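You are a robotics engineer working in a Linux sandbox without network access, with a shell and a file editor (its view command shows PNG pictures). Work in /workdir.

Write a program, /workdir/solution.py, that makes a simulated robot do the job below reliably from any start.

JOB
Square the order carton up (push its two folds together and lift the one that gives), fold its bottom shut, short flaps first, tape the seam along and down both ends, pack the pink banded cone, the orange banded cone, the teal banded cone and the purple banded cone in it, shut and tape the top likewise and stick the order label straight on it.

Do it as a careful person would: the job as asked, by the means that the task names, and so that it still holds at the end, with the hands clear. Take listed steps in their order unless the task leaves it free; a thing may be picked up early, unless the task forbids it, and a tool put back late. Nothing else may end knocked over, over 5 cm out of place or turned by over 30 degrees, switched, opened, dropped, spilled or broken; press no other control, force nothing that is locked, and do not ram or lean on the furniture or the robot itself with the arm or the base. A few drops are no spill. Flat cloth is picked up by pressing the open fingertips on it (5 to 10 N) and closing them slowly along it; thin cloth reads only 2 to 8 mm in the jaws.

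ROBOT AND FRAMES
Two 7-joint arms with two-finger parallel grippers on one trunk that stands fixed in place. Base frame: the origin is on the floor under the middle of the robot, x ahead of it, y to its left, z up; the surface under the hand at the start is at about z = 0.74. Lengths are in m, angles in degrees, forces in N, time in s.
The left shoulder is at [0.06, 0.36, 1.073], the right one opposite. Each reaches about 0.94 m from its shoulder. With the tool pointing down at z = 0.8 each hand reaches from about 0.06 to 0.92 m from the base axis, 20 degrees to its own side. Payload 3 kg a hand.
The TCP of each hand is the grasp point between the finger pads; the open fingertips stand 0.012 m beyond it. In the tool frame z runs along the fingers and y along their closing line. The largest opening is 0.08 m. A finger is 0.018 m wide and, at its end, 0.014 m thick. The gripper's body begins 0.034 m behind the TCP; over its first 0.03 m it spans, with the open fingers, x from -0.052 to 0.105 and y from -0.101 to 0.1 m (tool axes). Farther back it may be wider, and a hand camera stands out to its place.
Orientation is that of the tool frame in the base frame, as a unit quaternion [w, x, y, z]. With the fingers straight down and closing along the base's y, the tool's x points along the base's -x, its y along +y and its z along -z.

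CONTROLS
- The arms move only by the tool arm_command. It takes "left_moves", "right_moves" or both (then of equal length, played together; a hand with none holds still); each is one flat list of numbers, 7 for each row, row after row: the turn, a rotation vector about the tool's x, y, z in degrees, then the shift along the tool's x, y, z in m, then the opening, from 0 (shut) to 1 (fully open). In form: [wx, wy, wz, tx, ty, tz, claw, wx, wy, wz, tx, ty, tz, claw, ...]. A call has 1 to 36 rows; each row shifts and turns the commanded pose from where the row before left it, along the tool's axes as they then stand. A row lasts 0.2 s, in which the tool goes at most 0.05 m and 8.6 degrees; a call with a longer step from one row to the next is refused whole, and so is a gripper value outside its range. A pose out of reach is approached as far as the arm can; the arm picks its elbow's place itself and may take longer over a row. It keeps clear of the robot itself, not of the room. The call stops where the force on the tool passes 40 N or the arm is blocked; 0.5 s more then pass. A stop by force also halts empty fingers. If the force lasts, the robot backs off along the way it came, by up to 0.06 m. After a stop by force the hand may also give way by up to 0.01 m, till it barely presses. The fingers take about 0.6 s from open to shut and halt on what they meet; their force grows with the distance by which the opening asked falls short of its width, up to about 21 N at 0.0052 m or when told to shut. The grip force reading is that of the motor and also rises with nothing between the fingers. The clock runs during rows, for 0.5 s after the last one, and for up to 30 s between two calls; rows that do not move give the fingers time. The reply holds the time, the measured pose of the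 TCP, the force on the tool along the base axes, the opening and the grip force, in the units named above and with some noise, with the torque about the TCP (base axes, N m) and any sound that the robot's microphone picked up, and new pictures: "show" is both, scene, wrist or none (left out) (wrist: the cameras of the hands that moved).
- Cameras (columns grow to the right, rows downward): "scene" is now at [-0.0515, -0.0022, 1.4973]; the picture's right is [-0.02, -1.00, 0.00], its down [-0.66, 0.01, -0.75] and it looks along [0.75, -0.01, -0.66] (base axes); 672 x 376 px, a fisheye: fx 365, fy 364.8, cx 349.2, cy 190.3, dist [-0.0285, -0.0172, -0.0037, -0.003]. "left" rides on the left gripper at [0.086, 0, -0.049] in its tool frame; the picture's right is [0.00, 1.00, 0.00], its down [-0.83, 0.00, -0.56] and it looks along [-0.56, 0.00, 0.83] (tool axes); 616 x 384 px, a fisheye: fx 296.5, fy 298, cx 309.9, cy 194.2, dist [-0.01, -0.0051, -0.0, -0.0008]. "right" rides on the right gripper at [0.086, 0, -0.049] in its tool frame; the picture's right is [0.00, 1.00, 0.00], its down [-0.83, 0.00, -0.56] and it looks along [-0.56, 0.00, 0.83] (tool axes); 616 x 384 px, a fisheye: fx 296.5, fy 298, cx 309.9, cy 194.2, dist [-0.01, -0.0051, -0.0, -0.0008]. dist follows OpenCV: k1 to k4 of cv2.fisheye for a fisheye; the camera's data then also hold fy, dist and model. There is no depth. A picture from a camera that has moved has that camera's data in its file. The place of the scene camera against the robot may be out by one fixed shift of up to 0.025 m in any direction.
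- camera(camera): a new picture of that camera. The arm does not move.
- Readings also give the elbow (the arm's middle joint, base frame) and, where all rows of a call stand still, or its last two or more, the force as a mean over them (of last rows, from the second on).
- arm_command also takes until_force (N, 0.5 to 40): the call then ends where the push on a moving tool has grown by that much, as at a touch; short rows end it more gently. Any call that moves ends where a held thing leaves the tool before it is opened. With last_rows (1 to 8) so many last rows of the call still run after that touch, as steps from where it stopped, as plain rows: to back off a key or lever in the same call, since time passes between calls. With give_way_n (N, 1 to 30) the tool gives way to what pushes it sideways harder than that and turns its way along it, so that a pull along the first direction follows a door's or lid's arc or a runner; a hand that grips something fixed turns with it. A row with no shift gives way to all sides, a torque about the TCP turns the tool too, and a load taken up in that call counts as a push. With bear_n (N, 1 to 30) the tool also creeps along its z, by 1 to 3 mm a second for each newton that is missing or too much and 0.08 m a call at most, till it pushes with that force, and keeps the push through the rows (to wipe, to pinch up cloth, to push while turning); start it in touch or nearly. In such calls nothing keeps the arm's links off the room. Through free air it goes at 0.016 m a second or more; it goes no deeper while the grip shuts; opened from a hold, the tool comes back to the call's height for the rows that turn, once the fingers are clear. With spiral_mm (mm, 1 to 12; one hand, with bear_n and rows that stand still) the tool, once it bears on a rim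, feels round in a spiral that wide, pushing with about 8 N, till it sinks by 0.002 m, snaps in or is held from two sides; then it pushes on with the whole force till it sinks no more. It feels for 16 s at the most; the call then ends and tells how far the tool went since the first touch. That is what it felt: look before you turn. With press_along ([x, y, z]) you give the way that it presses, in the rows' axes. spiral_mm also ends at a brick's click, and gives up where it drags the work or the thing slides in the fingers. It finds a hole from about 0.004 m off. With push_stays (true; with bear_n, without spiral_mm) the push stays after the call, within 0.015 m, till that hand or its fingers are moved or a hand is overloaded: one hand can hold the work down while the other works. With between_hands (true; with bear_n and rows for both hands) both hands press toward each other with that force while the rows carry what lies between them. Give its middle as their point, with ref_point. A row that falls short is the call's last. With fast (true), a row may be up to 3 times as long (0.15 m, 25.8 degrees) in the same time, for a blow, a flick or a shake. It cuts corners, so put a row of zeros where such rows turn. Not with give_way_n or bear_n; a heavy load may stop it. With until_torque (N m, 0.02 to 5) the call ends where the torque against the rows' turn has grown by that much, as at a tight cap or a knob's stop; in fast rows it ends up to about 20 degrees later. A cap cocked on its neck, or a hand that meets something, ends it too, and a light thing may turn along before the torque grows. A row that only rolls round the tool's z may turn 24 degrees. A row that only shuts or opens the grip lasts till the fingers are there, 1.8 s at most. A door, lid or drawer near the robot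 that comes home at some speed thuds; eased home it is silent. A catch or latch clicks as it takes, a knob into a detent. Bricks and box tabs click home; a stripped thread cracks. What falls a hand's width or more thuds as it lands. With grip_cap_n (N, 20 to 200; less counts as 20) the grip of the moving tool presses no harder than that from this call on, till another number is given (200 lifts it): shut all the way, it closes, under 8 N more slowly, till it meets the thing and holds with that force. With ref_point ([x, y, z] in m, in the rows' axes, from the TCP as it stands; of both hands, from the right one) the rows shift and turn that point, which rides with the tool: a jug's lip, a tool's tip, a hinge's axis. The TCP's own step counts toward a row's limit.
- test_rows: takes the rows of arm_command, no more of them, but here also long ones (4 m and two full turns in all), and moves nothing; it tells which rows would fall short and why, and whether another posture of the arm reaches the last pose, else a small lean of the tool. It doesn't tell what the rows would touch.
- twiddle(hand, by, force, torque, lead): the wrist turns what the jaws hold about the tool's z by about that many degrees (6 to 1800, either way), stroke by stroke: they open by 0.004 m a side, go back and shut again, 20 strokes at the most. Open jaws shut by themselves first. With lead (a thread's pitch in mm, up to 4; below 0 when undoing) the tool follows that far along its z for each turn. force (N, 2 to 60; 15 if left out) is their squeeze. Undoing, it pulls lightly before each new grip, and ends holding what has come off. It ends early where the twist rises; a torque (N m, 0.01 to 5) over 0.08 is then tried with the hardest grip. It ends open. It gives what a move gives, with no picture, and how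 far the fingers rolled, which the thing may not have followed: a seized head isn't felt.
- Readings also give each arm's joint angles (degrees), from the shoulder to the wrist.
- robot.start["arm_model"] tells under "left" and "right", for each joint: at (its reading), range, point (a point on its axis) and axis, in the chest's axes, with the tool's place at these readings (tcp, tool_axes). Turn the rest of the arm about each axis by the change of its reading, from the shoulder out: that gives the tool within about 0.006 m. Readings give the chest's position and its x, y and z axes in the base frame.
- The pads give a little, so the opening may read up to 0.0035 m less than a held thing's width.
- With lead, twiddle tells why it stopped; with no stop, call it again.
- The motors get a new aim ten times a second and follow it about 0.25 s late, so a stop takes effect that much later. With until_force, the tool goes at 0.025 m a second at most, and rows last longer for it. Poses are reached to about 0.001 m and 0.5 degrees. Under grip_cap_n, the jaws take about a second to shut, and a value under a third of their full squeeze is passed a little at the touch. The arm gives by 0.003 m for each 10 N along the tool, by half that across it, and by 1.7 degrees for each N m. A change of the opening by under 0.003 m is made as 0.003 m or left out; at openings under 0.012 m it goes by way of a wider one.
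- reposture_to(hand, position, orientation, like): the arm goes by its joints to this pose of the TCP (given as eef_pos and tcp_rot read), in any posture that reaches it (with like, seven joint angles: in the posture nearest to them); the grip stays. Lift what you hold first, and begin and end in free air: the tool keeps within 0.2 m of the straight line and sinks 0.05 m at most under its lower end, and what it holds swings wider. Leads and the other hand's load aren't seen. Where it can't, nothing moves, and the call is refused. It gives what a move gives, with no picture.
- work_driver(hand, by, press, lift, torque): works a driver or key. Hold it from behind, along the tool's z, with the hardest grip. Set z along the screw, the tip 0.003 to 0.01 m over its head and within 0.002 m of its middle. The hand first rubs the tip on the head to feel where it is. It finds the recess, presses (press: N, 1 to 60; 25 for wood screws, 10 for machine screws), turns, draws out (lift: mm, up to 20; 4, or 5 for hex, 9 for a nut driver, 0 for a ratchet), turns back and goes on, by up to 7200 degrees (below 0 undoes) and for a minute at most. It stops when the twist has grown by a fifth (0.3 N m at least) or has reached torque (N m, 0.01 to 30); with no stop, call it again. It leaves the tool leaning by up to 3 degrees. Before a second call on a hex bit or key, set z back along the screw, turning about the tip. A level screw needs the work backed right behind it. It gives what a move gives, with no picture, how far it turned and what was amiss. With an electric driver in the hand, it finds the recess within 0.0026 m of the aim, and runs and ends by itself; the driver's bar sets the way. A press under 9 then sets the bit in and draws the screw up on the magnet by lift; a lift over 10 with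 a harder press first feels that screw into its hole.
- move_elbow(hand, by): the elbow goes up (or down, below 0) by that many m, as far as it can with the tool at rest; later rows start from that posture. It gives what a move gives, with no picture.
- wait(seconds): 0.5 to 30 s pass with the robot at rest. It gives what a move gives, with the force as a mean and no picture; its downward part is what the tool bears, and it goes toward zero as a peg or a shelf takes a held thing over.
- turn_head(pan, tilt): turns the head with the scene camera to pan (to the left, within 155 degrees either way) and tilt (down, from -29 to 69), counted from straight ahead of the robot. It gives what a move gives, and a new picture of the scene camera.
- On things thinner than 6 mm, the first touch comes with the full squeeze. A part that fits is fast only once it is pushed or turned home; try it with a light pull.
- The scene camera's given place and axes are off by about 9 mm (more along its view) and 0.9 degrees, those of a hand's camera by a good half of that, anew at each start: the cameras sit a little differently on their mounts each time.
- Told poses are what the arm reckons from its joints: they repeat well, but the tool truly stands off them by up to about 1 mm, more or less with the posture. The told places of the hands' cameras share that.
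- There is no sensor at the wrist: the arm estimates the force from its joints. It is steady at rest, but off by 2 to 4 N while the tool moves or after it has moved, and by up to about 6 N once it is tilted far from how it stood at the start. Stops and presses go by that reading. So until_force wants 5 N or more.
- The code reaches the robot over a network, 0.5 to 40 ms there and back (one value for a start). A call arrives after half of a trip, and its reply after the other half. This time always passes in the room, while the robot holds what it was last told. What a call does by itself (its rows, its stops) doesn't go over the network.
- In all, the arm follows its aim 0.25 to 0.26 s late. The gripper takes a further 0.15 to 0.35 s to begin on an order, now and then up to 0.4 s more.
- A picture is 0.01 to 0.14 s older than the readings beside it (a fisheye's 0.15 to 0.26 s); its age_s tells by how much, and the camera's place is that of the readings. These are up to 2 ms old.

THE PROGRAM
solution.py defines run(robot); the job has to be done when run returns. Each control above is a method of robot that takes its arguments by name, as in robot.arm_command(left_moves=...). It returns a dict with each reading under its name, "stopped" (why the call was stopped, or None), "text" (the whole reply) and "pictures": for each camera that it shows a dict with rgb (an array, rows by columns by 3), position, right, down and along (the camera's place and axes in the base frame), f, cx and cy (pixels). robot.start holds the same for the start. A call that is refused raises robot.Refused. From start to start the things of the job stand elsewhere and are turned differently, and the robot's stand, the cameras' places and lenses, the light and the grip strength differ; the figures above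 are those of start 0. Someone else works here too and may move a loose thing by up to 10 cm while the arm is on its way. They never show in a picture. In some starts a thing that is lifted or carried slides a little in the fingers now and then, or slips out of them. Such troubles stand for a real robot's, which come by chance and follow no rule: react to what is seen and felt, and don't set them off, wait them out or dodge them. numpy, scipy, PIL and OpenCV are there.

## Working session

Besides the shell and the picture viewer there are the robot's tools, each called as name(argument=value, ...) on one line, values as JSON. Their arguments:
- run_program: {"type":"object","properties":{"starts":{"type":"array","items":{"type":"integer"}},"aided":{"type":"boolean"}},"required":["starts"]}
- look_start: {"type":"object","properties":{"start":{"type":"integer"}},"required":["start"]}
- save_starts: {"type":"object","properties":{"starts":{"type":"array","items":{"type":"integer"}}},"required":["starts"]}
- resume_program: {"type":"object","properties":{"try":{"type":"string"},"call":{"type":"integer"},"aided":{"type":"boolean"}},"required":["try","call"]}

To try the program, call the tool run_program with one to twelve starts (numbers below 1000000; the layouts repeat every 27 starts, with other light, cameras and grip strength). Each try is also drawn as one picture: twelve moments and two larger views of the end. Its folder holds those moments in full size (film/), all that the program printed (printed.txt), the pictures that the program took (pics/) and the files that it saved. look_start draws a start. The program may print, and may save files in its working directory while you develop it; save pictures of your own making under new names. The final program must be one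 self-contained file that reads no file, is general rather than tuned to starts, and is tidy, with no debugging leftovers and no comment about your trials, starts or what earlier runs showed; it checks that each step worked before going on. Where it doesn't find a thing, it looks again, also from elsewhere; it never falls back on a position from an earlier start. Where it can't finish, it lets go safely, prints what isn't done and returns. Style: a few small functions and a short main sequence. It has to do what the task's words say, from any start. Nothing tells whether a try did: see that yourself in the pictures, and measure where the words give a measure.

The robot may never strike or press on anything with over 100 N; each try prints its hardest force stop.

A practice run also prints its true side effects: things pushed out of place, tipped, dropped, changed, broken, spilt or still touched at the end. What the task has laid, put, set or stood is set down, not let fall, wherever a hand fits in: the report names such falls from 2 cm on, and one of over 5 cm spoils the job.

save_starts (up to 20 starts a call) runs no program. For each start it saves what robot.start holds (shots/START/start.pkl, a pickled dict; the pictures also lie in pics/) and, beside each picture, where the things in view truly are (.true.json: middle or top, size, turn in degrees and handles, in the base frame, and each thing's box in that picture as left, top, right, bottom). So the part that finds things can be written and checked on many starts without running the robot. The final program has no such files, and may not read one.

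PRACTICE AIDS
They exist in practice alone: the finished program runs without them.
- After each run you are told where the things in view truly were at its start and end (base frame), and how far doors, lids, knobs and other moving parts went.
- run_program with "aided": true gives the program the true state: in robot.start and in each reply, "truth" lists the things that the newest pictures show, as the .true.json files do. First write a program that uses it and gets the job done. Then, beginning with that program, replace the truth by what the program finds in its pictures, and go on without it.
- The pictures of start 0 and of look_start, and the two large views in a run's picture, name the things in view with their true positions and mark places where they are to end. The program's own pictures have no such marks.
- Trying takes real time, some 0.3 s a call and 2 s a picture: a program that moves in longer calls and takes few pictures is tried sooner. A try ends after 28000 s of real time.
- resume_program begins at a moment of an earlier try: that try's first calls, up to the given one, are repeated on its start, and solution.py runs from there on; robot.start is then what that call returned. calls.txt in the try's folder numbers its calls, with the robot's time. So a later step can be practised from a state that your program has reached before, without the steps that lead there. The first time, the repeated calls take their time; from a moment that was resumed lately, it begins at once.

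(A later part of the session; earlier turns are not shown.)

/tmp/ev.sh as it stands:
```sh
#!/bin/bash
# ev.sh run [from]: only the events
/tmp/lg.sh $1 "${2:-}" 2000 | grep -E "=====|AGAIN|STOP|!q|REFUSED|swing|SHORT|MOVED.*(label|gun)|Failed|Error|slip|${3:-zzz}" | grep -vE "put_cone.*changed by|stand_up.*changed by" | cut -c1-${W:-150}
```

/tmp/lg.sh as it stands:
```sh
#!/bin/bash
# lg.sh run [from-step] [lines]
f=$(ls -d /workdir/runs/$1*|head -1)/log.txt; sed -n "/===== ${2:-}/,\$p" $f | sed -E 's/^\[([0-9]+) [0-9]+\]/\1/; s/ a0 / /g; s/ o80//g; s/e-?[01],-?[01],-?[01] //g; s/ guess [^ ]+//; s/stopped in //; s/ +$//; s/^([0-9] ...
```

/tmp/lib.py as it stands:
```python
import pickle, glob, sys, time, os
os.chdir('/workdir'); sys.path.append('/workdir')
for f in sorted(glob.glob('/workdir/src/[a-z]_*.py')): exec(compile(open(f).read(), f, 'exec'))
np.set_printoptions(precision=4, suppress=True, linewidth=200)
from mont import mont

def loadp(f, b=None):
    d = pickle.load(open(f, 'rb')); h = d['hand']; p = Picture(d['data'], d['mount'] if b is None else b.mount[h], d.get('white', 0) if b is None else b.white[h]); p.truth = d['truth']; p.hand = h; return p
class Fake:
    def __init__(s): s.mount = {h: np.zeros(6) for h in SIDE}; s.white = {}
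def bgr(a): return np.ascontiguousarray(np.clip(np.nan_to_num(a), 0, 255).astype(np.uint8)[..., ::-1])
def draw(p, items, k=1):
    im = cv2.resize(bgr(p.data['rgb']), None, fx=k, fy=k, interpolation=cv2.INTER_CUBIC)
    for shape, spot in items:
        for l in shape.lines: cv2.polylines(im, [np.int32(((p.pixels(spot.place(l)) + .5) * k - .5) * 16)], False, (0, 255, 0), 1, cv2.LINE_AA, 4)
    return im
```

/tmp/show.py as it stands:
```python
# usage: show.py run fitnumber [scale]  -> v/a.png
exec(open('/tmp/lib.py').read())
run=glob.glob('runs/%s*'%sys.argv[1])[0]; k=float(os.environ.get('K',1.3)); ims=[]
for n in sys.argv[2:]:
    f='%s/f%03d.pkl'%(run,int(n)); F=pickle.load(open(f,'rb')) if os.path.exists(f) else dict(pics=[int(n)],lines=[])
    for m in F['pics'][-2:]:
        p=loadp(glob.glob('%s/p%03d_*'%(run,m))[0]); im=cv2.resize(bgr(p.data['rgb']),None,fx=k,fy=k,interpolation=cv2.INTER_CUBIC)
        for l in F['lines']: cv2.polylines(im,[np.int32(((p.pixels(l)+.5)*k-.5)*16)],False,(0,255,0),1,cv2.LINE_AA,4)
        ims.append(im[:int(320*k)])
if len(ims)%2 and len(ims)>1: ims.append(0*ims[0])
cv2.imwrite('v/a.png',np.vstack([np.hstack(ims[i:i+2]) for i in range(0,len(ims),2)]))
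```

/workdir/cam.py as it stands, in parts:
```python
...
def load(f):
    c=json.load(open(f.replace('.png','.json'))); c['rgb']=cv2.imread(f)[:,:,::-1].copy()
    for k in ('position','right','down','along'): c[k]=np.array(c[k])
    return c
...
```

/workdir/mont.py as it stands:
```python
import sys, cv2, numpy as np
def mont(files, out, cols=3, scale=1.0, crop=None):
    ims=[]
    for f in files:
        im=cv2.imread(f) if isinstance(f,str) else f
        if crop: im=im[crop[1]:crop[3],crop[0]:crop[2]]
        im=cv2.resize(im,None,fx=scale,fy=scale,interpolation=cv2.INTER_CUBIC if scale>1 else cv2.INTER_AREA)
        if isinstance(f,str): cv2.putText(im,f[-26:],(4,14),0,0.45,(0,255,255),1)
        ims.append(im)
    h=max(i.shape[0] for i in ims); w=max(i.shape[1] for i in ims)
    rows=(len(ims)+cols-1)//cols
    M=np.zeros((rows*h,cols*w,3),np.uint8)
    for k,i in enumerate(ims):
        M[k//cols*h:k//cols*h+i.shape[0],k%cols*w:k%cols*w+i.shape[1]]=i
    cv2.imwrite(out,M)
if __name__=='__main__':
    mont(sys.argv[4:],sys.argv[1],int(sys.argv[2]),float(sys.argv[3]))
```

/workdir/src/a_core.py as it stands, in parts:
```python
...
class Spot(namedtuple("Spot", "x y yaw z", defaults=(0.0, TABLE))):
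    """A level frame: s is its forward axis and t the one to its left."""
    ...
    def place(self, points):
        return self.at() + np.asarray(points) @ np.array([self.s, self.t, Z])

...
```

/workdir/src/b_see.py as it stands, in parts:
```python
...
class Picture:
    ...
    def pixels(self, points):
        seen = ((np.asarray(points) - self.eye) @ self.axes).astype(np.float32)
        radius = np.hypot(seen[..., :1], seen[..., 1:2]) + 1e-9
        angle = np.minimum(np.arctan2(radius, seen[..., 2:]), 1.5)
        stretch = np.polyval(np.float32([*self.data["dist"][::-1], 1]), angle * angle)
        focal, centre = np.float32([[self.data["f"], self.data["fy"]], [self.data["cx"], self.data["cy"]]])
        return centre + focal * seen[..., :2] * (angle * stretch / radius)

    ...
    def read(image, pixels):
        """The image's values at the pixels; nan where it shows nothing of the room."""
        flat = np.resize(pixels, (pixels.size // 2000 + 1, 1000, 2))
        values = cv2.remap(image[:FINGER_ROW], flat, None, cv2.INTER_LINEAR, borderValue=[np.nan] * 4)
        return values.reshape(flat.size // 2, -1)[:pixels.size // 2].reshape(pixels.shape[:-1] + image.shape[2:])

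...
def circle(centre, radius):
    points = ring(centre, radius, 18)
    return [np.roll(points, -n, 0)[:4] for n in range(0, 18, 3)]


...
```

run_program(starts=[120,118,119,126,131,115], aided=true)

```text
start 120: the program ran to its end; ended at 1183 s after 666 calls; force stops 0; side effects: none; picture: runs/082_start120/film.png
truly, at the start (base frame, m): pink banded cone middle [0.499, -0.146, 0.787], turned 137.0 degrees; order carton inside top [0.473, 0.18, 0.818], turned -94.0 degrees; orange banded cone middle [0.355, -0.334, 0.787], turned -144.0 degrees; teal banded cone middle [0.395, -0.179, 0.787], turned -158.0 degrees; purple banded cone middle [0.484, -0.325, 0.787], turned -40.0 degrees; order label middle [0.609, -0.153, 0.815], turned -82.0 degrees; leaflet middle [0.799, 0.23, 0.873], turned -103.0 degrees; order carton left top flap middle [0.624, 0.2, 0.748], turned to 0.0 degrees (shut 90.0, open 0.0); order carton front top flap middle [0.626, 0.17, 0.742], turned to 0.0 degrees (shut 90.0, open 0.0); order carton left wall middle [0.529, 0.206, 0.748], turned to 2.0 degrees (shut 90.0, open 0.0); order carton back top flap middle [0.616, 0.02, 0.751], turned to 0.0 degrees (shut 90.0, open 0.0); label feeder middle [0.635, -0.149, 0.777], turned -82.0 degrees; order carton back wall middle [0.517, 0.027, 0.751], turned to 178.0 degrees (shut 90.0, open 0.0); order carton right wall middle [0.515, -0.003, 0.744], turned to 2.0 degrees (shut 90.0, open 0.0); order carton left bottom flap middle [0.435, 0.213, 0.748], turned to 0.0 degrees (shut 90.0, open 0.0); red tape gun middle [0.485, 0.379, 0.769], turned 4.0 degrees
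truly, at the end (base frame, m): order carton middle [0.426, -0.015, 0.876], turned 178.0 degrees; pink banded cone middle [0.484, -0.571, 0.787], turned 147.0 degrees; order carton inside top [0.423, -0.092, 0.931], turned 178.0 degrees; orange banded cone middle [0.524, -0.471, 0.787], turned -144.0 degrees; teal banded cone middle [0.634, -0.471, 0.787], turned -158.0 degrees; purple banded cone middle [0.414, -0.472, 0.787], turned -39.0 degrees; order label middle [0.609, -0.153, 0.815], turned -82.0 degrees; order carton left wall middle [0.531, -0.096, 0.876], turned to 90.4 degrees (shut 90.0, open 0.0); order carton left bottom flap middle [0.493, -0.095, 0.925], turned to 101.9 degrees (shut 90.0, open 0.0); label feeder middle [0.635, -0.149, 0.777], turned -82.0 degrees; order carton left top flap middle [0.531, -0.096, 0.782], turned to -0.9 degrees (shut 90.0, open 0.0); order carton back bottom flap middle [0.423, -0.131, 0.936], turned to 91.0 degrees (shut 90.0, open 0.0); order carton front bottom flap middle [0.425, -0.054, 0.937], turned to 90.9 degrees (shut 90.0, open 0.0); order carton back wall middle [0.422, -0.169, 0.876], turned to 89.6 degrees (shut 90.0, open 0.0); order carton right bottom flap middle [0.355, -0.089, 0.927], turned to 100.0 degrees (shut 90.0, open 0.0); order carton back top flap middle [0.422, -0.168, 0.778], turned to 1.5 degrees (shut 90.0, open 0.0)
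truly, parts that move: order carton left top flap turns from 90 (shut) to 0 (open) degrees: 0 at the start, -1.6 to 0 on the way, -0.9 at the end; order carton front top flap turns from 90 (shut) to 0 (open) degrees: 0 at the start, 0 to 2.6 on the way, 0.8 at the end; order carton left wall turns from 90 (shut) to 0 (open) degrees: 2 at the start, 2 to 135 on the way, 90.4 at the end; order carton back top flap turns from 90 (shut) to 0 (open) degrees: 0 at the start, -1 to 2.3 on the way, 1.5 at the end; order carton back wall turns from 90 (shut) to 0 (open) degrees: 178 at the start, 45 to 178 on the way, 89.6 at the end; order carton right wall turns from 90 (shut) to 0 (open) degrees: 2 at the start, 2 to 135 on the way, 90.4 at the end; order carton left bottom flap turns from 90 (shut) to 0 (open) degrees: 0 at the start, 0 to 109.7 on the way, 101.9 at the end; order carton back bottom flap turns from 90 (shut) to 0 (open) degrees: 0 at the start, -21.5 to 91.1 on the way, 91 at the end
FAILED bottom Failed('the seam could not be taped')

start 118: the program ran to its end; ended at 303 s after 175 calls; force stops 1, the hardest at 40 N; side effects: none; picture: runs/082_start118/film.png
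truly, at the start (base frame, m): pink banded cone middle [0.542, -0.283, 0.787], turned 2.0 degrees; order carton inside top [0.455, 0.2, 0.818], turned -79.0 degrees; orange banded cone middle [0.469, -0.262, 0.787], turned 142.0 degrees; teal banded cone middle [0.419, -0.171, 0.787], turned 25.0 degrees; purple banded cone middle [0.653, -0.239, 0.787], turned 153.0 degrees; order label middle [0.564, -0.107, 0.815], turned -87.0 degrees; order carton back wall middle [0.537, 0.063, 0.751], turned to 178.0 degrees (shut 90.0, open 0.0); order carton left wall middle [0.503, 0.24, 0.748], turned to 2.0 degrees (shut 90.0, open 0.0); order carton back bottom flap middle [0.439, 0.045, 0.751], turned to 0.0 degrees (shut 90.0, open 0.0); order carton front bottom flap middle [0.412, 0.192, 0.742], turned to 0.0 degrees (shut 90.0, open 0.0); order carton left bottom flap middle [0.41, 0.222, 0.748], turned to 0.0 degrees (shut 90.0, open 0.0); order carton back top flap middle [0.634, 0.081, 0.751], turned to 0.0 degrees (shut 90.0, open 0.0); order carton front top flap middle [0.606, 0.229, 0.742], turned to 0.0 degrees (shut 90.0, open 0.0); order carton left top flap middle [0.597, 0.258, 0.748], turned to 0.0 degrees (shut 90.0, open 0.0); order carton right bottom flap middle [0.449, 0.016, 0.744], turned to -0.0 degrees (shut 90.0, open 0.0); label feeder middle [0.59, -0.106, 0.777], turned -87.0 degrees
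truly, at the end (base frame, m): pink banded cone middle [0.636, -0.47, 0.787], turned 1.0 degrees; order carton inside top [0.532, 0.208, 0.818], turned -143.0 degrees; orange banded cone middle [0.526, -0.471, 0.787], turned 142.0 degrees; teal banded cone middle [0.416, -0.471, 0.787], turned 25.0 degrees; purple banded cone middle [0.485, -0.57, 0.787], turned 153.0 degrees; order label middle [0.564, -0.107, 0.815], turned -87.0 degrees; label feeder middle [0.59, -0.106, 0.777], turned -87.0 degrees; order carton back top flap middle [0.507, -0.004, 0.765], turned to 0.0 degrees (shut 90.0, open 0.0); order carton left bottom flap middle [0.532, 0.259, 0.755], turned to 0.0 degrees (shut 90.0, open 0.0); order carton back wall middle [0.447, 0.074, 0.765], turned to 172.6 degrees (shut 90.0, open 0.0); order carton front bottom flap middle [0.505, 0.243, 0.742], turned to 0.1 degrees (shut 90.0, open 0.0)
truly, parts that move: order carton back wall turns from 90 (shut) to 0 (open) degrees: 178 at the start, 98 to 178 on the way, 172.6 at the end; order carton left wall turns from 90 (shut) to 0 (open) degrees: 2 at the start, 2 to 82 on the way, 7.4 at the end; order carton back bottom flap turns from 90 (shut) to 0 (open) degrees: 0 at the start, 0 to 0.8 on the way, 0.7 at the end; order carton front bottom flap turns from 90 (shut) to 0 (open) degrees: 0 at the start, 0 to 0.1 on the way, 0.1 at the end; order carton left bottom flap turns from 90 (shut) to 0 (open) degrees: 0 at the start, 0 to 0 on the way, 0 at the end; order carton back top flap turns from 90 (shut) to 0 (open) degrees: 0 at the start, 0 to 0 on the way, 0 at the end; order carton front top flap turns from 90 (shut) to 0 (open) degrees: 0 at the start, 0 to 0.2 on the way, 0.2 at the end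; order carton left top flap turns from 90 (shut) to 0 (open) degrees: 0 at the start, 0 to 0 on the way, 0 at the end
FAILED stand Failed('the opened carton could not be stood up')

start 119: the program ran to its end; ended at 1018 s after 593 calls; force stops 0; side effects: none; picture: runs/082_start119/film.png
truly, at the start (base frame, m): pink banded cone middle [0.427, -0.252, 0.787], turned 176.0 degrees; order carton inside top [0.495, 0.058, 0.819], turned -60.0 degrees; orange banded cone middle [0.565, -0.37, 0.787], turned -93.0 degrees; teal banded cone middle [0.516, -0.248, 0.787], turned 4.0 degrees; purple banded cone middle [0.46, -0.337, 0.787], turned -170.0 degrees; order label middle [0.713, -0.316, 0.815], turned -71.0 degrees; order carton left bottom flap middle [0.445, 0.064, 0.748], turned to 0.0 degrees (shut 90.0, open 0.0); order carton front bottom flap middle [0.457, 0.036, 0.742], turned to -0.0 degrees (shut 90.0, open 0.0); order carton back bottom flap middle [0.532, -0.094, 0.751], turned to 0.0 degrees (shut 90.0, open 0.0); order carton left wall middle [0.528, 0.112, 0.748], turned to 2.0 degrees (shut 90.0, open 0.0); order carton back wall middle [0.617, -0.044, 0.751], turned to 178.0 degrees (shut 90.0, open 0.0); order carton right bottom flap middle [0.55, -0.118, 0.744], turned to -0.0 degrees (shut 90.0, open 0.0); order carton left top flap middle [0.61, 0.159, 0.748], turned to 0.0 degrees (shut 90.0, open 0.0); order carton front top flap middle [0.629, 0.135, 0.742], turned to -0.0 degrees (shut 90.0, open 0.0); order carton back top flap middle [0.703, 0.005, 0.751], turned to 0.0 degrees (shut 90.0, open 0.0); red tape gun middle [0.617, 0.289, 0.769], turned 0.0 degrees
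truly, at the end (base frame, m): order carton middle [0.489, 0.053, 0.802], turned 8.0 degrees; order label middle [0.508, -0.057, 0.865], turned -83.0 degrees; order carton back top flap middle [0.501, -0.061, 0.863], turned to 90.3 degrees (shut 90.0, open 0.0); order carton left top flap middle [0.43, -0.034, 0.859], turned to 90.0 degrees (shut 90.0, open 0.0); order carton front top flap middle [0.494, 0.016, 0.863], turned to 90.3 degrees (shut 90.0, open 0.0); order carton back wall middle [0.506, -0.099, 0.802], turned to 88.2 degrees (shut 90.0, open 0.0); order carton right top flap middle [0.565, -0.011, 0.859], turned to 90.0 degrees (shut 90.0, open 0.0); red tape gun middle [0.62, 0.291, 0.769], turned 0.0 degrees
truly, parts that move: order carton left bottom flap turns from 90 (shut) to 0 (open) degrees: 0 at the start, 0 to 101.3 on the way, 89.7 at the end; order carton front bottom flap turns from 90 (shut) to 0 (open) degrees: -0 at the start, -0 to 90.3 on the way, 90 at the end; order carton back bottom flap turns from 90 (shut) to 0 (open) degrees: 0 at the start, -19.3 to 90.3 on the way, 90 at the end; order carton left wall turns from 90 (shut) to 0 (open) degrees: 2 at the start, 2 to 135 on the way, 91.8 at the end; order carton back wall turns from 90 (shut) to 0 (open) degrees: 178 at the start, 45 to 178 on the way, 88.2 at the end; order carton right bottom flap turns from 90 (shut) to 0 (open) degrees: -0 at the start, -0 to 102.3 on the way, 89.7 at the end; order carton left top flap turns from 90 (shut) to 0 (open) degrees: 0 at the start, -24 to 90.4 on the way, 90 at the end; order carton front top flap turns from 90 (shut) to 0 (open) degrees: -0 at the start, -48.8 to 90.4 on the way, 90.3 at the end

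start 126: the program ran to its end; ended at 375 s after 225 calls; force stops 0; side effects: none; picture: runs/082_start126/film.png
truly, at the start (base frame, m): pink banded cone middle [0.455, -0.083, 0.787], turned 139.0 degrees; order carton inside top [0.402, 0.271, 0.818], turned -93.0 degrees; orange banded cone middle [0.583, -0.242, 0.787], turned -137.0 degrees; teal banded cone middle [0.364, -0.031, 0.787], turned -119.0 degrees; purple banded cone middle [0.369, -0.171, 0.787], turned 125.0 degrees; order label middle [0.599, -0.057, 0.815], turned -85.0 degrees; order carton front top flap middle [0.556, 0.262, 0.742], turned to 0.0 degrees (shut 90.0, open 0.0); order carton left top flap middle [0.554, 0.293, 0.748], turned to 0.0 degrees (shut 90.0, open 0.0); order carton back top flap middle [0.547, 0.113, 0.751], turned to 0.0 degrees (shut 90.0, open 0.0); order carton left wall middle [0.459, 0.298, 0.748], turned to 2.0 degrees (shut 90.0, open 0.0); order carton right top flap middle [0.541, 0.083, 0.744], turned to -0.0 degrees (shut 90.0, open 0.0); order carton back wall middle [0.448, 0.119, 0.751], turned to 178.0 degrees (shut 90.0, open 0.0); label feeder middle [0.625, -0.055, 0.777], turned -85.0 degrees; order carton right wall middle [0.446, 0.088, 0.744], turned to 2.0 degrees (shut 90.0, open 0.0); leaflet middle [0.84, 0.234, 0.873], turned -93.0 degrees; order carton left bottom flap middle [0.364, 0.304, 0.748], turned to 0.0 degrees (shut 90.0, open 0.0)
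truly, at the end (base frame, m): pink banded cone middle [0.555, -0.571, 0.787], turned 140.0 degrees; order carton inside top [0.524, 0.241, 0.818], turned -137.0 degrees; orange banded cone middle [0.407, -0.47, 0.787], turned -137.0 degrees; teal banded cone middle [0.625, -0.471, 0.787], turned -118.0 degrees; purple banded cone middle [0.516, -0.471, 0.787], turned 125.0 degrees; order label middle [0.599, -0.057, 0.815], turned -85.0 degrees; order carton back top flap middle [0.521, 0.028, 0.766], turned to 0.0 degrees (shut 90.0, open 0.0); label feeder middle [0.625, -0.055, 0.777], turned -85.0 degrees; order carton left bottom flap middle [0.519, 0.292, 0.756], turned to 0.0 degrees (shut 90.0, open 0.0); red tape gun middle [0.479, 0.473, 0.769], turned 3.0 degrees; order carton back wall middle [0.453, 0.1, 0.766], turned to 172.3 degrees (shut 90.0, open 0.0); order carton front bottom flap middle [0.494, 0.274, 0.742], turned to 0.1 degrees (shut 90.0, open 0.0)
truly, parts that move: order carton front top flap turns from 90 (shut) to 0 (open) degrees: 0 at the start, 0 to 0.2 on the way, 0.1 at the end; order carton left top flap turns from 90 (shut) to 0 (open) degrees: 0 at the start, 0 to 0 on the way, 0 at the end; order carton back top flap turns from 90 (shut) to 0 (open) degrees: 0 at the start, 0 to 0 on the way, 0 at the end; order carton left wall turns from 90 (shut) to 0 (open) degrees: 2 at the start, 2 to 81 on the way, 7.7 at the end; order carton right top flap turns from 90 (shut) to 0 (open) degrees: -0 at the start, -0 to -0 on the way, 0 at the end; order carton back wall turns from 90 (shut) to 0 (open) degrees: 178 at the start, 99 to 178 on the way, 172.3 at the end; order carton right wall turns from 90 (shut) to 0 (open) degrees: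 2 at the start, 2 to 28.1 on the way, 14.4 at the end; order carton left bottom flap turns from 90 (shut) to 0 (open) degrees: 0 at the start, 0 to 0 on the way, 0 at the end
FAILED stand Failed('the opened carton could not be stood up')

start 131: the program ran to its end; ended at 257 s after 162 calls; force stops 0; side effects: none; picture: runs/082_start131/film.png
truly, at the start (base frame, m): pink banded cone middle [0.34, -0.103, 0.787], turned -3.0 degrees; order carton inside top [0.404, 0.194, 0.818], turned -84.0 degrees; orange banded cone middle [0.503, -0.168, 0.787], turned 64.0 degrees; teal banded cone middle [0.644, 0.068, 0.787], turned 112.0 degrees; purple banded cone middle [0.49, -0.287, 0.787], turned -40.0 degrees; order label middle [0.618, -0.103, 0.815], turned -112.0 degrees; order carton left top flap middle [0.549, 0.24, 0.748], turned to 0.0 degrees (shut 90.0, open 0.0); order carton front top flap middle [0.556, 0.211, 0.742], turned to 0.0 degrees (shut 90.0, open 0.0); order carton left wall middle [0.455, 0.23, 0.748], turned to 2.0 degrees (shut 90.0, open 0.0); order carton back top flap middle [0.573, 0.062, 0.751], turned to 0.0 degrees (shut 90.0, open 0.0); order carton back wall middle [0.474, 0.051, 0.751], turned to 178.0 degrees (shut 90.0, open 0.0); red tape gun middle [0.577, 0.434, 0.769], turned 0.0 degrees; order carton left bottom flap middle [0.361, 0.22, 0.748], turned to 0.0 degrees (shut 90.0, open 0.0); order carton front bottom flap middle [0.36, 0.19, 0.742], turned to 0.0 degrees (shut 90.0, open 0.0); label feeder middle [0.642, -0.113, 0.777], turned -112.0 degrees; order carton right wall middle [0.478, 0.021, 0.744], turned to 2.0 degrees (shut 90.0, open 0.0)
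truly, at the end (base frame, m): pink banded cone middle [0.627, -0.471, 0.787], turned -2.0 degrees; order carton inside top [0.318, 0.096, 0.818], turned -82.0 degrees; orange banded cone middle [0.406, -0.472, 0.787], turned 64.0 degrees; teal banded cone middle [0.555, -0.571, 0.787], turned 112.0 degrees; purple banded cone middle [0.517, -0.471, 0.787], turned -41.0 degrees; order label middle [0.618, -0.103, 0.815], turned -112.0 degrees; order carton back wall middle [0.394, -0.042, 0.769], turned to 171.0 degrees (shut 90.0, open 0.0); order carton left wall middle [0.368, 0.135, 0.757], turned to 9.0 degrees (shut 90.0, open 0.0); order carton back bottom flap middle [0.296, -0.057, 0.771], turned to -3.1 degrees (shut 90.0, open 0.0); order carton left top flap middle [0.462, 0.149, 0.758], turned to -0.9 degrees (shut 90.0, open 0.0); order carton back top flap middle [0.492, -0.028, 0.769], turned to -0.1 degrees (shut 90.0, open 0.0)
truly, parts that move: order carton left top flap turns from 90 (shut) to 0 (open) degrees: 0 at the start, -0.9 to 0 on the way, -0.9 at the end; order carton front top flap turns from 90 (shut) to 0 (open) degrees: 0 at the start, 0 to 0.1 on the way, 0.1 at the end; order carton left wall turns from 90 (shut) to 0 (open) degrees: 2 at the start, 2 to 81 on the way, 9 at the end; order carton back top flap turns from 90 (shut) to 0 (open) degrees: 0 at the start, -0.9 to 0 on the way, -0.1 at the end; order carton back wall turns from 90 (shut) to 0 (open) degrees: 178 at the start, 99 to 178 on the way, 171 at the end; order carton left bottom flap turns from 90 (shut) to 0 (open) degrees: 0 at the start, 0 to 0 on the way, 0 at the end; order carton front bottom flap turns from 90 (shut) to 0 (open) degrees: 0 at the start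, 0 to 0.1 on the way, 0.1 at the end; order carton right wall turns from 90 (shut) to 0 (open) degrees: 2 at the start, 2 to 28 on the way, 9 at the end
FAILED square Failed('the carton is not to be seen as it should be')

start 115: the program ran to its end; ended at 1009 s after 596 calls; force stops 2, the hardest at 40 N; side effects: order carton back top is still touched; order carton front top is still touched; picture: runs/082_start115/film.png
truly, at the start (base frame, m): pink banded cone middle [0.88, -0.23, 0.787], turned 104.0 degrees; order carton inside top [0.584, 0.044, 0.818], turned -77.0 degrees; orange banded cone middle [0.635, -0.274, 0.787], turned -136.0 degrees; teal banded cone middle [0.554, -0.25, 0.787], turned -117.0 degrees; purple banded cone middle [0.653, -0.453, 0.787], turned -73.0 degrees; order label middle [0.783, -0.354, 0.815], turned -102.0 degrees; order carton left bottom flap middle [0.538, 0.065, 0.748], turned to 0.0 degrees (shut 90.0, open 0.0); order carton front bottom flap middle [0.541, 0.034, 0.742], turned to 0.0 degrees (shut 90.0, open 0.0); order carton left wall middle [0.631, 0.085, 0.748], turned to 2.0 degrees (shut 90.0, open 0.0); order carton back bottom flap middle [0.574, -0.112, 0.751], turned to 0.0 degrees (shut 90.0, open 0.0); order carton right bottom flap middle [0.584, -0.14, 0.744], turned to -0.0 degrees (shut 90.0, open 0.0)
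truly, at the end (base frame, m): order carton middle [0.574, 0.166, 0.802], turned 13.0 degrees; order carton right top flap middle [0.656, 0.106, 0.86], turned to 89.4 degrees (shut 90.0, open 0.0); order carton back top flap middle [0.597, 0.052, 0.869], turned to 81.3 degrees (shut 90.0, open 0.0); order carton front top flap middle [0.583, 0.129, 0.867], turned to 83.4 degrees (shut 90.0, open 0.0); red tape gun middle [0.715, 0.27, 0.769], turned -2.0 degrees; order carton right wall middle [0.694, 0.114, 0.802], turned to 91.1 degrees (shut 90.0, open 0.0); order carton left top flap middle [0.523, 0.075, 0.86], turned to 89.3 degrees (shut 90.0, open 0.0); order carton back wall middle [0.605, 0.015, 0.802], turned to 88.9 degrees (shut 90.0, open 0.0); order carton left wall middle [0.485, 0.067, 0.802], turned to 91.1 degrees (shut 90.0, open 0.0)
truly, parts that move: order carton left bottom flap turns from 90 (shut) to 0 (open) degrees: 0 at the start, 0 to 101.2 on the way, 89.8 at the end; order carton front bottom flap turns from 90 (shut) to 0 (open) degrees: 0 at the start, -1.4 to 90.3 on the way, 90 at the end; order carton left wall turns from 90 (shut) to 0 (open) degrees: 2 at the start, 2 to 135 on the way, 91.1 at the end; order carton back bottom flap turns from 90 (shut) to 0 (open) degrees: 0 at the start, -24.7 to 90.3 on the way, 90 at the end; order carton right bottom flap turns from 90 (shut) to 0 (open) degrees: -0 at the start, -0 to 102.2 on the way, 89.7 at the end; order carton back wall turns from 90 (shut) to 0 (open) degrees: 178 at the start, 45 to 178 on the way, 88.9 at the end; order carton back top flap turns from 90 (shut) to 0 (open) degrees: 0 at the start, -48.6 to 90.3 on the way, 81.3 at the end; order carton left top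 flap turns from 90 (shut) to 0 (open) degrees: 0 at the start, -22.7 to 90.5 on the way, 89.3 at the end
FAILED top Failed('the tape gun could not be taken')
```

```bash
cd /workdir; bash /tmp/lg.sh 082_start118 open 200 | grep -E "fit|swing_up|STOP|SHORT|AGAIN|plan" | cut -c1-150 | head -22; echo; bash /tmp/lg.sh 082_start126 stand 8 | cut -c1-150; echo;  bash /tmp/lg.sh 082_start131 stand 14 | cut -c1-150
```

```text
  fit slide_flat/look [11, 12] card 522,138,10.4 a90 c1.00 s0.61 true ? lw=2
  plan open_out/slide_flat 478,103,-47.2 cost 1.26 here 12.36
AGAIN the flat carton could not be slid into the open
  fit slide_flat/look [13, 14] card 477,101,-47.7 a90 c1.00 s0.64 true 477,102,43.0
  plan open_out/slide_flat 478,103,-47.2 cost 0.87 here 0.95
  fit open_out/look [15, 16] card 499,122,-47.8 a29 c1.00 s0.62 true 485,150,42.2 bw=151 lw=29 rw=29
  plan stand_up 415,-98,0.5 cost 1.63 here 220.31
  plan stand_up 486,61,-16.3 cost 0.47 here 6.29
  SHORT swing_up/fly right  row 10 (row 10: the arm is stretched; short by 0.022 m and 0.0 degrees)
  SHORT swing_up/fly right  row 1 (row 1: the arm is stretched; short by 0.02 m and 0.0 degrees)
128 swing_up/fly | r 400,222,954 e5,-17,11 F-1,-1,0 o48 !q69,74,12,24,-51,124,30
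128 swing_up/fly | r 400,222,954 e5,-17,11 F-1,-1,0 o48 !q69,74,12,24,-51,124,30
  SHORT stand_up/swing_up right  row 1 (row 1: the arm is stretched; short by 0.02 m and 0.0 degrees)
130 stand_up/swing_up | r 412,202,825 F-3,-1,2 o48
130 stand_up/swing_up | r 412,202,825 F-3,-1,2 o48
131 stand_up/swing_up | r 412,202,825 F-2,-1,2 o0
  SHORT stand_up/swing_up right  row 2 (row 2: the arm is stretched; short by 0.003 m and 0.0 degrees)
  SHORT stand_up/swing_up right  row 2 (row 2: the arm is stretched; short by 0.037 m and 0.0 degrees)
133 stand_up/swing_up | r 399,223,872 e4,-16,-70 F-3,0,1 o48 !q70,79,6,26,-44,118,34
133 stand_up/swing_up | r 399,223,872 e4,-16,-70 F-3,0,1 o48 !q70,79,6,26,-44,118,34
  SHORT fly/clear right  row 4 (row 4: the arm is stretched; short by 0.022 m and 0.0 degrees)
  fit stand_up/look [17, 18] card 502,122,-50.1 a15 c1.00 s0.65 true 464,169,40.1 bw=165 lw=15 rw=15

===== stand after call 172
  plan stand_up 425,-83,6.8 cost 0.47 here 146.25
  plan stand_up 498,98,-17.9 cost 0.44 here 3.18
  SHORT swing_up/fly right  row 10 (row 10: the arm is stretched; short by 0.031 m and 0.0 degrees)
  SHORT swing_up/fly right  row 1 (row 1: the arm is stretched; short by 0.029 m and 0.0 degrees)
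176 swing_up/fly | r 396,236,958 e6,-24,16 F3,-5,4 o48 !q70,73,14,25,-56,122,27
176 swing_up/fly | r 396,236,958 e6,-24,16 F3,-5,4 o48 !q70,73,14,25,-56,122,27
  SHORT stand_up/swing_up right  row 1 (row 1: the arm is stretched; short by 0.029 m and 0.0 degrees)

===== stand after call 123
  plan stand_up 427,-59,10.0 cost 0.47 here 278.60
  plan stand_up 502,24,-16.3 cost 0.30 here 4.88
127 stand_up/swing_up | r 428,184,824 F1,4,-1 o48
128 stand_up/swing_up | r 428,184,824 a1 F2,3,0 o4
  SHORT stand_up/swing_up right  row 9 (row 9: the arm would meet the other arm; short by 0.004 m and 1.0 degrees)
  SHORT stand_up/swing_up right  row 1 (row 1: the arm would meet the other arm; short by 0.023 m and 6.0 degrees)
130 stand_up/swing_up | r 460,152,1003 e-62,66,-4 a24 F0,3,0 o3 !q44,37,20,76,-28,92,26
130 stand_up/swing_up | r 460,152,1003 e-62,66,-4 a24 F0,3,0 o3 !q44,37,20,76,-28,92,26
  SHORT stand_up/swing_up right  row 1 (row 1: the arm would meet the other arm; short by 0.018 m and 5.0 degrees)
  SHORT stand_up/swing_up right  row 1 (row 1: the arm would meet the other arm; short by 0.018 m and 4.0 degrees)
132 stand_up/swing_up | r 460,151,1003 e-59,153,-14 a40 F0,4,0 o3 !q44,37,20,76,-28,92,26
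132 stand_up/swing_up | r 460,151,1003 e-59,153,-14 a40 F0,4,0 o3 !q44,37,20,76,-28,92,26
  SHORT stand_up/swing_up right  row 1 (row 1: the arm would meet the other arm; short by 0.027 m and 7.0 degrees)
```

```bash
cd /workdir; bash /tmp/ev.sh 082_start115 "" "take_gun" | tail -32 | cut -c1-150; echo; bash /tmp/ev.sh 082_start120 "" "taped|recover"
```

```text
  SHORT overhead/fly right  row 5 (row 5: the arm is stretched; short by 0.033 m and 0.0 degrees)
  SHORT overhead/fly right  row 1 (row 1: the arm is stretched; short by 0.032 m and 0.0 degrees)
512 overhead/fly | r 616,25,1115 e-22,-22,10 F0,0,0 o45 !q24,53,11,30,14,119,35
512 overhead/fly | r 616,25,1115 e-22,-22,10 F0,0,0 o45 !q24,53,11,30,14,119,35
  SHORT pack/overhead right  row 1 (row 1: the arm is stretched; short by 0.034 m and 4.0 degrees)
  SHORT pack/overhead right  row 1 (row 1: the arm is stretched; short by 0.033 m and 4.0 degrees)
516 pack/overhead | r 614,29,1113 e-23,-100,8 a13 F-1,0,-1 o45 !q24,56,12,26,13,121,36
516 pack/overhead | r 614,29,1113 e-23,-100,8 a13 F-1,0,-1 o45 !q24,56,12,26,13,121,36
===== top after call 518
  SHORT fly/clear right  row 1 (row 1: the arm is stretched; short by 0.009 m and 0.0 degrees)
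AGAIN the short flaps would not stay folded
573 take_gun/approach | l 764,250,991 F1,1,-1 o64
  fit take_gun/approach [80] red 856,214,-2.2 c1.00 s0.66
576 take_gun | l 680,254,830 e4,0,10 F0,1,2 o64 STOP row 5 (left hand): the force on the tool passed its limit a
577 take_gun | l 680,253,830 e4,-1,60 a1 F0,2,2 o64 !q12,33,-2,110,4,37,-175 STOP row 1 (left hand): the force on the tool changed by as much
578 take_gun | l 680,253,830 F0,1,3 o64
AGAIN the tape gun could not be taken
582 take_gun/approach | l 766,250,991 F0,0,1 o64
  fit take_gun/approach [81] red 856,216,-2.0 c1.00 s0.66
585 take_gun | l 681,256,831 e6,1,11 a1 F2,2,4 o64 STOP row 5 (left hand): the force on the tool passed its limit a
586 take_gun | l 682,256,830 e6,1,60 a2 F2,4,4 o64 !q11,33,-2,109,4,37,-176 STOP row 1 (left hand): the force on the tool changed by as much
587 take_gun | l 681,256,830 F0,3,4 o64
AGAIN the tape gun could not be taken
591 take_gun/approach | l 765,252,990 F-1,1,0 o64
  fit take_gun/approach [82] red 856,216,-1.8 c1.00 s0.66
594 take_gun | l 679,254,829 e4,-1,9 a2 F7,0,14 o64
595 take_gun | l 679,253,829 e4,-2,59 a3 F0,2,3 o64 !q10,33,0,110,5,36,-175 STOP row 1 (left hand): the force on the tool changed by as much
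596 take_gun | l 679,254,829 F1,2,3 o64
    take_gun(room)
  File "solution.py", line 1218, in take_gun
    raise Failed(what)
<run_path>.Failed: the tape gun could not be taken

===== find after call 0
===== bench after call 19
70 pick_cone/lift_cone | r 499,-145,928 e1,-1,-2 F-1,1,1 o16 STOP row 3 (right hand): the held thing left the tool; the comma
AGAIN the pink cone could not be stood aside
  fit recover_cone/search [] pink 495,-146,0.0 c0.78 s0.67
96 recover_cone/overhead | r 546,-107,1035 F1,1,2
  fit cone_attempts/recover_cone [17, 18] pink white 575,-135,-83.6 c0.50 s0.45
===== open after call 112
AGAIN the flat carton could not be slid into the open
===== stand after call 161
165 stand_up/swing_up | r 340,28,826 F-1,3,0 o48
166 stand_up/swing_up | r 340,28,826 a1 F0,2,0 o3
167 stand_up/swing_up | r 455,-47,1008 F-1,1,2 o3
168 stand_up/swing_up | r 495,-51,1017 F-1,0,-2 o3
170 stand_up/swing_up | r 494,-51,1006 F0,2,0 o40
171 stand_up/swing_up | r 495,-50,1066 F0,2,1 o40
===== square after call 171
AGAIN the carton would not stay square
===== short after call 198
AGAIN the short flaps would not stay folded
AGAIN the carton could not be brought to a good place
===== bottom after call 244
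AGAIN the short flaps would not stay folded
AGAIN the short flaps would not stay folded
AGAIN the short flaps would not stay folded
  slip -0.1 mm -0.9 deg grip 36.0
  slip 0.4 mm -0.8 deg grip 36.1
  taped seal/tape_on_top [53, 54] True 999999999999999999999999
  taped seal/tape_down_end [55] True 999999
  taped seal/tape_down_end [56] False 990990
  taped seal/tape_down_end [56, 57] False 990990
  taped seal/tape_down_end [56, 57, 58] False 990990
AGAIN the seam could not be taped
  slip -0.3 mm -0.4 deg grip 35.5
  slip 1.5 mm -0.7 deg grip 36.2
  taped seal/tape_on_top [62, 63] True 999999999999999999999999
  taped seal/tape_down_end [64] True 999999
  taped seal/tape_down_end [65] False 990920
  taped seal/tape_down_end [65, 66] False 990920
  taped seal/tape_down_end [65, 66, 67] False 990920
AGAIN the seam could not be taped
  slip 0.7 mm 0.1 deg grip 35.9
  slip 4.0 mm 0.6 deg grip 36.4
  taped seal/tape_on_top [71, 72] True 999999999999999999999999
  taped seal/tape_down_end [73] True 999999
  taped seal/tape_down_end [74] False 990990
  taped seal/tape_down_end [74, 75] False 990990
  taped seal/tape_down_end [74, 75, 76] False 990990
AGAIN the seam could not be taped
  slip 0.1 mm -0.5 deg grip 35.9
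  slip 5.7 mm -0.6 deg grip 36.2
  taped seal/tape_on_top [80, 81] True 999999999999999999999999
  taped seal/tape_down_end [82] True 999999
  taped seal/tape_down_end [83] False 990990
  taped seal/tape_down_end [83, 84] False 990990
  taped seal/tape_down_end [83, 84, 85] False 990990
    for attempt in attempts("the seam could not be taped", 4):
    raise Failed(what)
<run_path>.Failed: the seam could not be taped
```

```bash
cd /workdir; bash /tmp/lg.sh 082_start120 short 130 | grep -E "fit.*card|along_wall|run_tape/roll|taped|fold_short \|" | cut -c1-170 | head -36; cat /tmp/tp.py | head -8; python3 /tmp/tp.py 082_start120 55 56 57 58
```

```text
  fit flap_angle/look [30, 31] card 482,-1,37.3 a1 c0.90 s0.43 true 483,-3,38.5 bbf=-6 bw=90 lw=90 rw=90
211 fold_short | l 631,92,1000 F-1,1,0 | r 334,-94,999 F1,1,0
212 fold_short | l 581,55,1044 F-1,1,0 | r 383,-56,1043 F0,1,0
  fit flap_angle/look [32, 33] card 484,-0,36.6 a99 c0.96 s0.40 true 485,-3,36.9 bbf=-6 bw=93 lbf=101 lw=87 rbf=102 rw=87
  fit bring/look [34, 35] card 486,-4,35.8 a-2 c0.96 s0.36 true 485,-3,36.9 bbf=-6 bw=93 lbf=101 lw=87 rbf=102 rw=87
  fit bring/look [36, 37] card 417,-98,2.0 a-2 c1.00 s0.37 true 418,-96,4.6 bbf=-5 bw=93 ftf=2 lbf=90 lw=87 rbf=91 rw=87
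  fit flap_angle/look [38, 39] card 416,-97,1.5 a-4 c0.98 s0.37 true 418,-96,4.6 bbf=-5 bw=93 ftf=2 lbf=90 lw=87 rbf=91 rw=87
  fit flap_angle/look [40, 41] card 417,-95,1.2 a4 c0.99 s0.38 true 418,-96,4.6 bbf=-5 bw=93 ftf=2 lbf=90 lw=87 rbf=91 rw=87
265 fold_short | l 588,-108,1000 F-2,0,0 | r 246,-83,1000 F-1,1,1
266 fold_short | l 529,-109,1044 F-2,1,0 | r 305,-82,1044 F0,2,-1
  fit flap_angle/look [42, 43] card 416,-97,1.0 a6 c1.00 s0.38 true 418,-96,3.4 bbf=-5 bw=93 lbf=106 lw=87 rbf=106 rw=87
279 fold_short | l 586,-110,999 F0,1,0 | r 245,-84,1000 F0,2,2
280 fold_short | l 529,-111,1043 F-1,2,0 | r 304,-83,1044 F0,1,-1
  fit flap_angle/look [44, 45] card 414,-94,-0.5 a6 c1.00 s0.39 true 416,-95,1.7 bbf=-5 bw=93 lbf=110 lw=87 rbf=110 rw=87
293 fold_short | l 583,-112,1000 F-1,0,1 | r 245,-76,1000 F0,2,2
294 fold_short | l 526,-111,1043 F0,0,0 | r 301,-76,1044 F0,2,0
  fit flap_angle/look [46, 47] card 413,-93,-1.7 a104 c1.00 s0.39 true 414,-95,-0.6 bbf=-5 bw=93 lbf=108 lw=87 rbf=108 rw=87
  fit flap_angle/look [48, 49] card 418,-89,-2.0 a89 c0.88 s0.43 true 419,-90,-1.7 bbf=91 bw=90 fbf=91 lbf=101 lw=90 rbf=104 rw=90
339 run_tape/roll | l 239,-83,1069 F2,4,-8 o22 T0.17 O21.9
340 along_wall/roll | l 252,-84,1069 e-2,0,0 a2 F-5,3,-6 o22 T-0.90 O22.1  heard: rip
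341 along_wall/roll | l 253,-83,1088 e-2,0,-1 a2 F-2,3,-7 o22 T-0.88 O22.1  heard: rip
342 along_wall/roll | l 253,-84,1108 a2 F-2,3,-8 o22 T-0.76 O22.1  heard: rip
350 run_tape/roll | l 325,-87,1132 e0,-1,2 a1 F3,4,0 o22 T0.13 O21.9  heard: rip
353 run_tape/roll | l 568,-94,1127 e0,0,2 a1 F2,4,2 o22 T-0.19 O21.9  heard: rip, rip, rip, rip, rip
354 run_tape/roll | l 685,-98,1049 F1,3,-6 o22 T0.31 O21.9
355 along_wall/roll | l 678,-97,1050 e3,2,2 a2 F8,2,-6 o22 T1.02 O22.1  heard: rip
356 along_wall/roll | l 678,-97,1032 e3,1,2 a2 F8,3,-4 o22 T0.94 O22.1  heard: rip
357 along_wall/roll | l 678,-96,1013 e3,2,2 a1 F8,5,-6 o22 T1.06 O22.1  heard: rip
358 run_tape/roll | l 633,-96,1047 e2,1,0 a1 F7,2,-7 o22 T0.85 O22.4  heard: snap
359 run_tape/roll | l 654,-97,1047 F2,4,-6 o22 T0.21 O21.9
360 run_tape/roll | l 410,72,1198 F2,3,-6 o22 T0.24 O21.9
  fit seal/look [53, 54] card 417,-90,-1.5 a90 c0.93 s0.45 true 420,-92,-1.7 bbf=91 bw=90 fbf=91 lbf=101 lw=90 rbf=103 rw=90
  taped seal/tape_on_top [53, 54] True 999999999999999999999999
  taped seal/tape_down_end [55] True 999999
  taped seal/tape_down_end [56] False 990990
  taped seal/tape_down_end [56, 57] False 990990
exec(open('/tmp/lib.py').read())
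run=glob.glob('runs/'+sys.argv[1]+'*')[0]; ims=[]
for n in sys.argv[2:]:
    k,spot,pts=pickle.load(open(run+'/tape%03d.pkl'%int(n),'rb')); d=pickle.load(open(glob.glob(run+'/p%03d_*'%k)[0],'rb'))
    p=Picture(d['data'],d['mount'],d['white']); im=np.array(d['data']['rgb']).copy()
    for u in p.pixels(Spot(*spot).place(pts)): cv2.circle(im,tuple(int(v) for v in u),2,(0,255,0),-1)
    ims.append(im)
cv2.imwrite('v/a.png',np.hstack(ims)[...,::-1])Traceback (most recent call last):
  File "/tmp/tp.py", line 4, in <module>
    k,spot,pts=pickle.load(open(run+'/tape%03d.pkl'%int(n),'rb')); d=pickle.load(open(glob.glob(run+'/p%03d_*'%k)[0],'rb'))
                           ~~~~^^^^^^^^^^^^^^^^^^^^^^^^^^^^^^^^^
FileNotFoundError: [Errno 2] No such file or directory: 'runs/082_start120/tape057.pkl'
```

View /workdir/v/a.png

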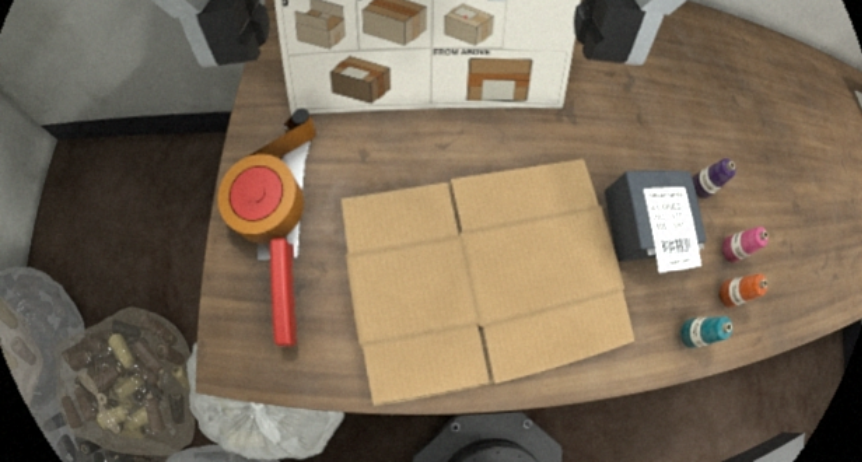

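```bash
cd /workdir; cat > /tmp/tp.py <<'EOF'
exec(open('/tmp/lib.py').read())
run=glob.glob('runs/'+sys.argv[1]+'*')[0]; ims=[]
k,spot,pts=pickle.load(open(run+'/tape%03d.pkl'%int(sys.argv[2]),'rb'))
for n in sys.argv[2:]:
    p=loadp(glob.glob(run+'/p%03d_*'%int(n))[0]); im=np.array(p.data['rgb']).copy(); U=p.pixels(Spot(*spot).place(pts))
    for u in U: cv2.circle(im,tuple(int(v) for v in u),1,(0,255,0),-1)
    c=U.mean(0).astype(int); ims.append(cv2.resize(np.pad(im,((100,100),(100,100),(0,0)))[c[1]:c[1]+200,c[0]:c[0]+200],None,fx=1.8,fy=1.8))
cv2.imwrite('v/a.png',np.hstack(ims)[...,::-1])
EOF
rm v/a.png; python3 /tmp/tp.py 082_start120 56 57 58; cp v/a.png v/b.png; K=1 python3 /tmp/show.py 082_start120 41
```

```text
(no output)
```

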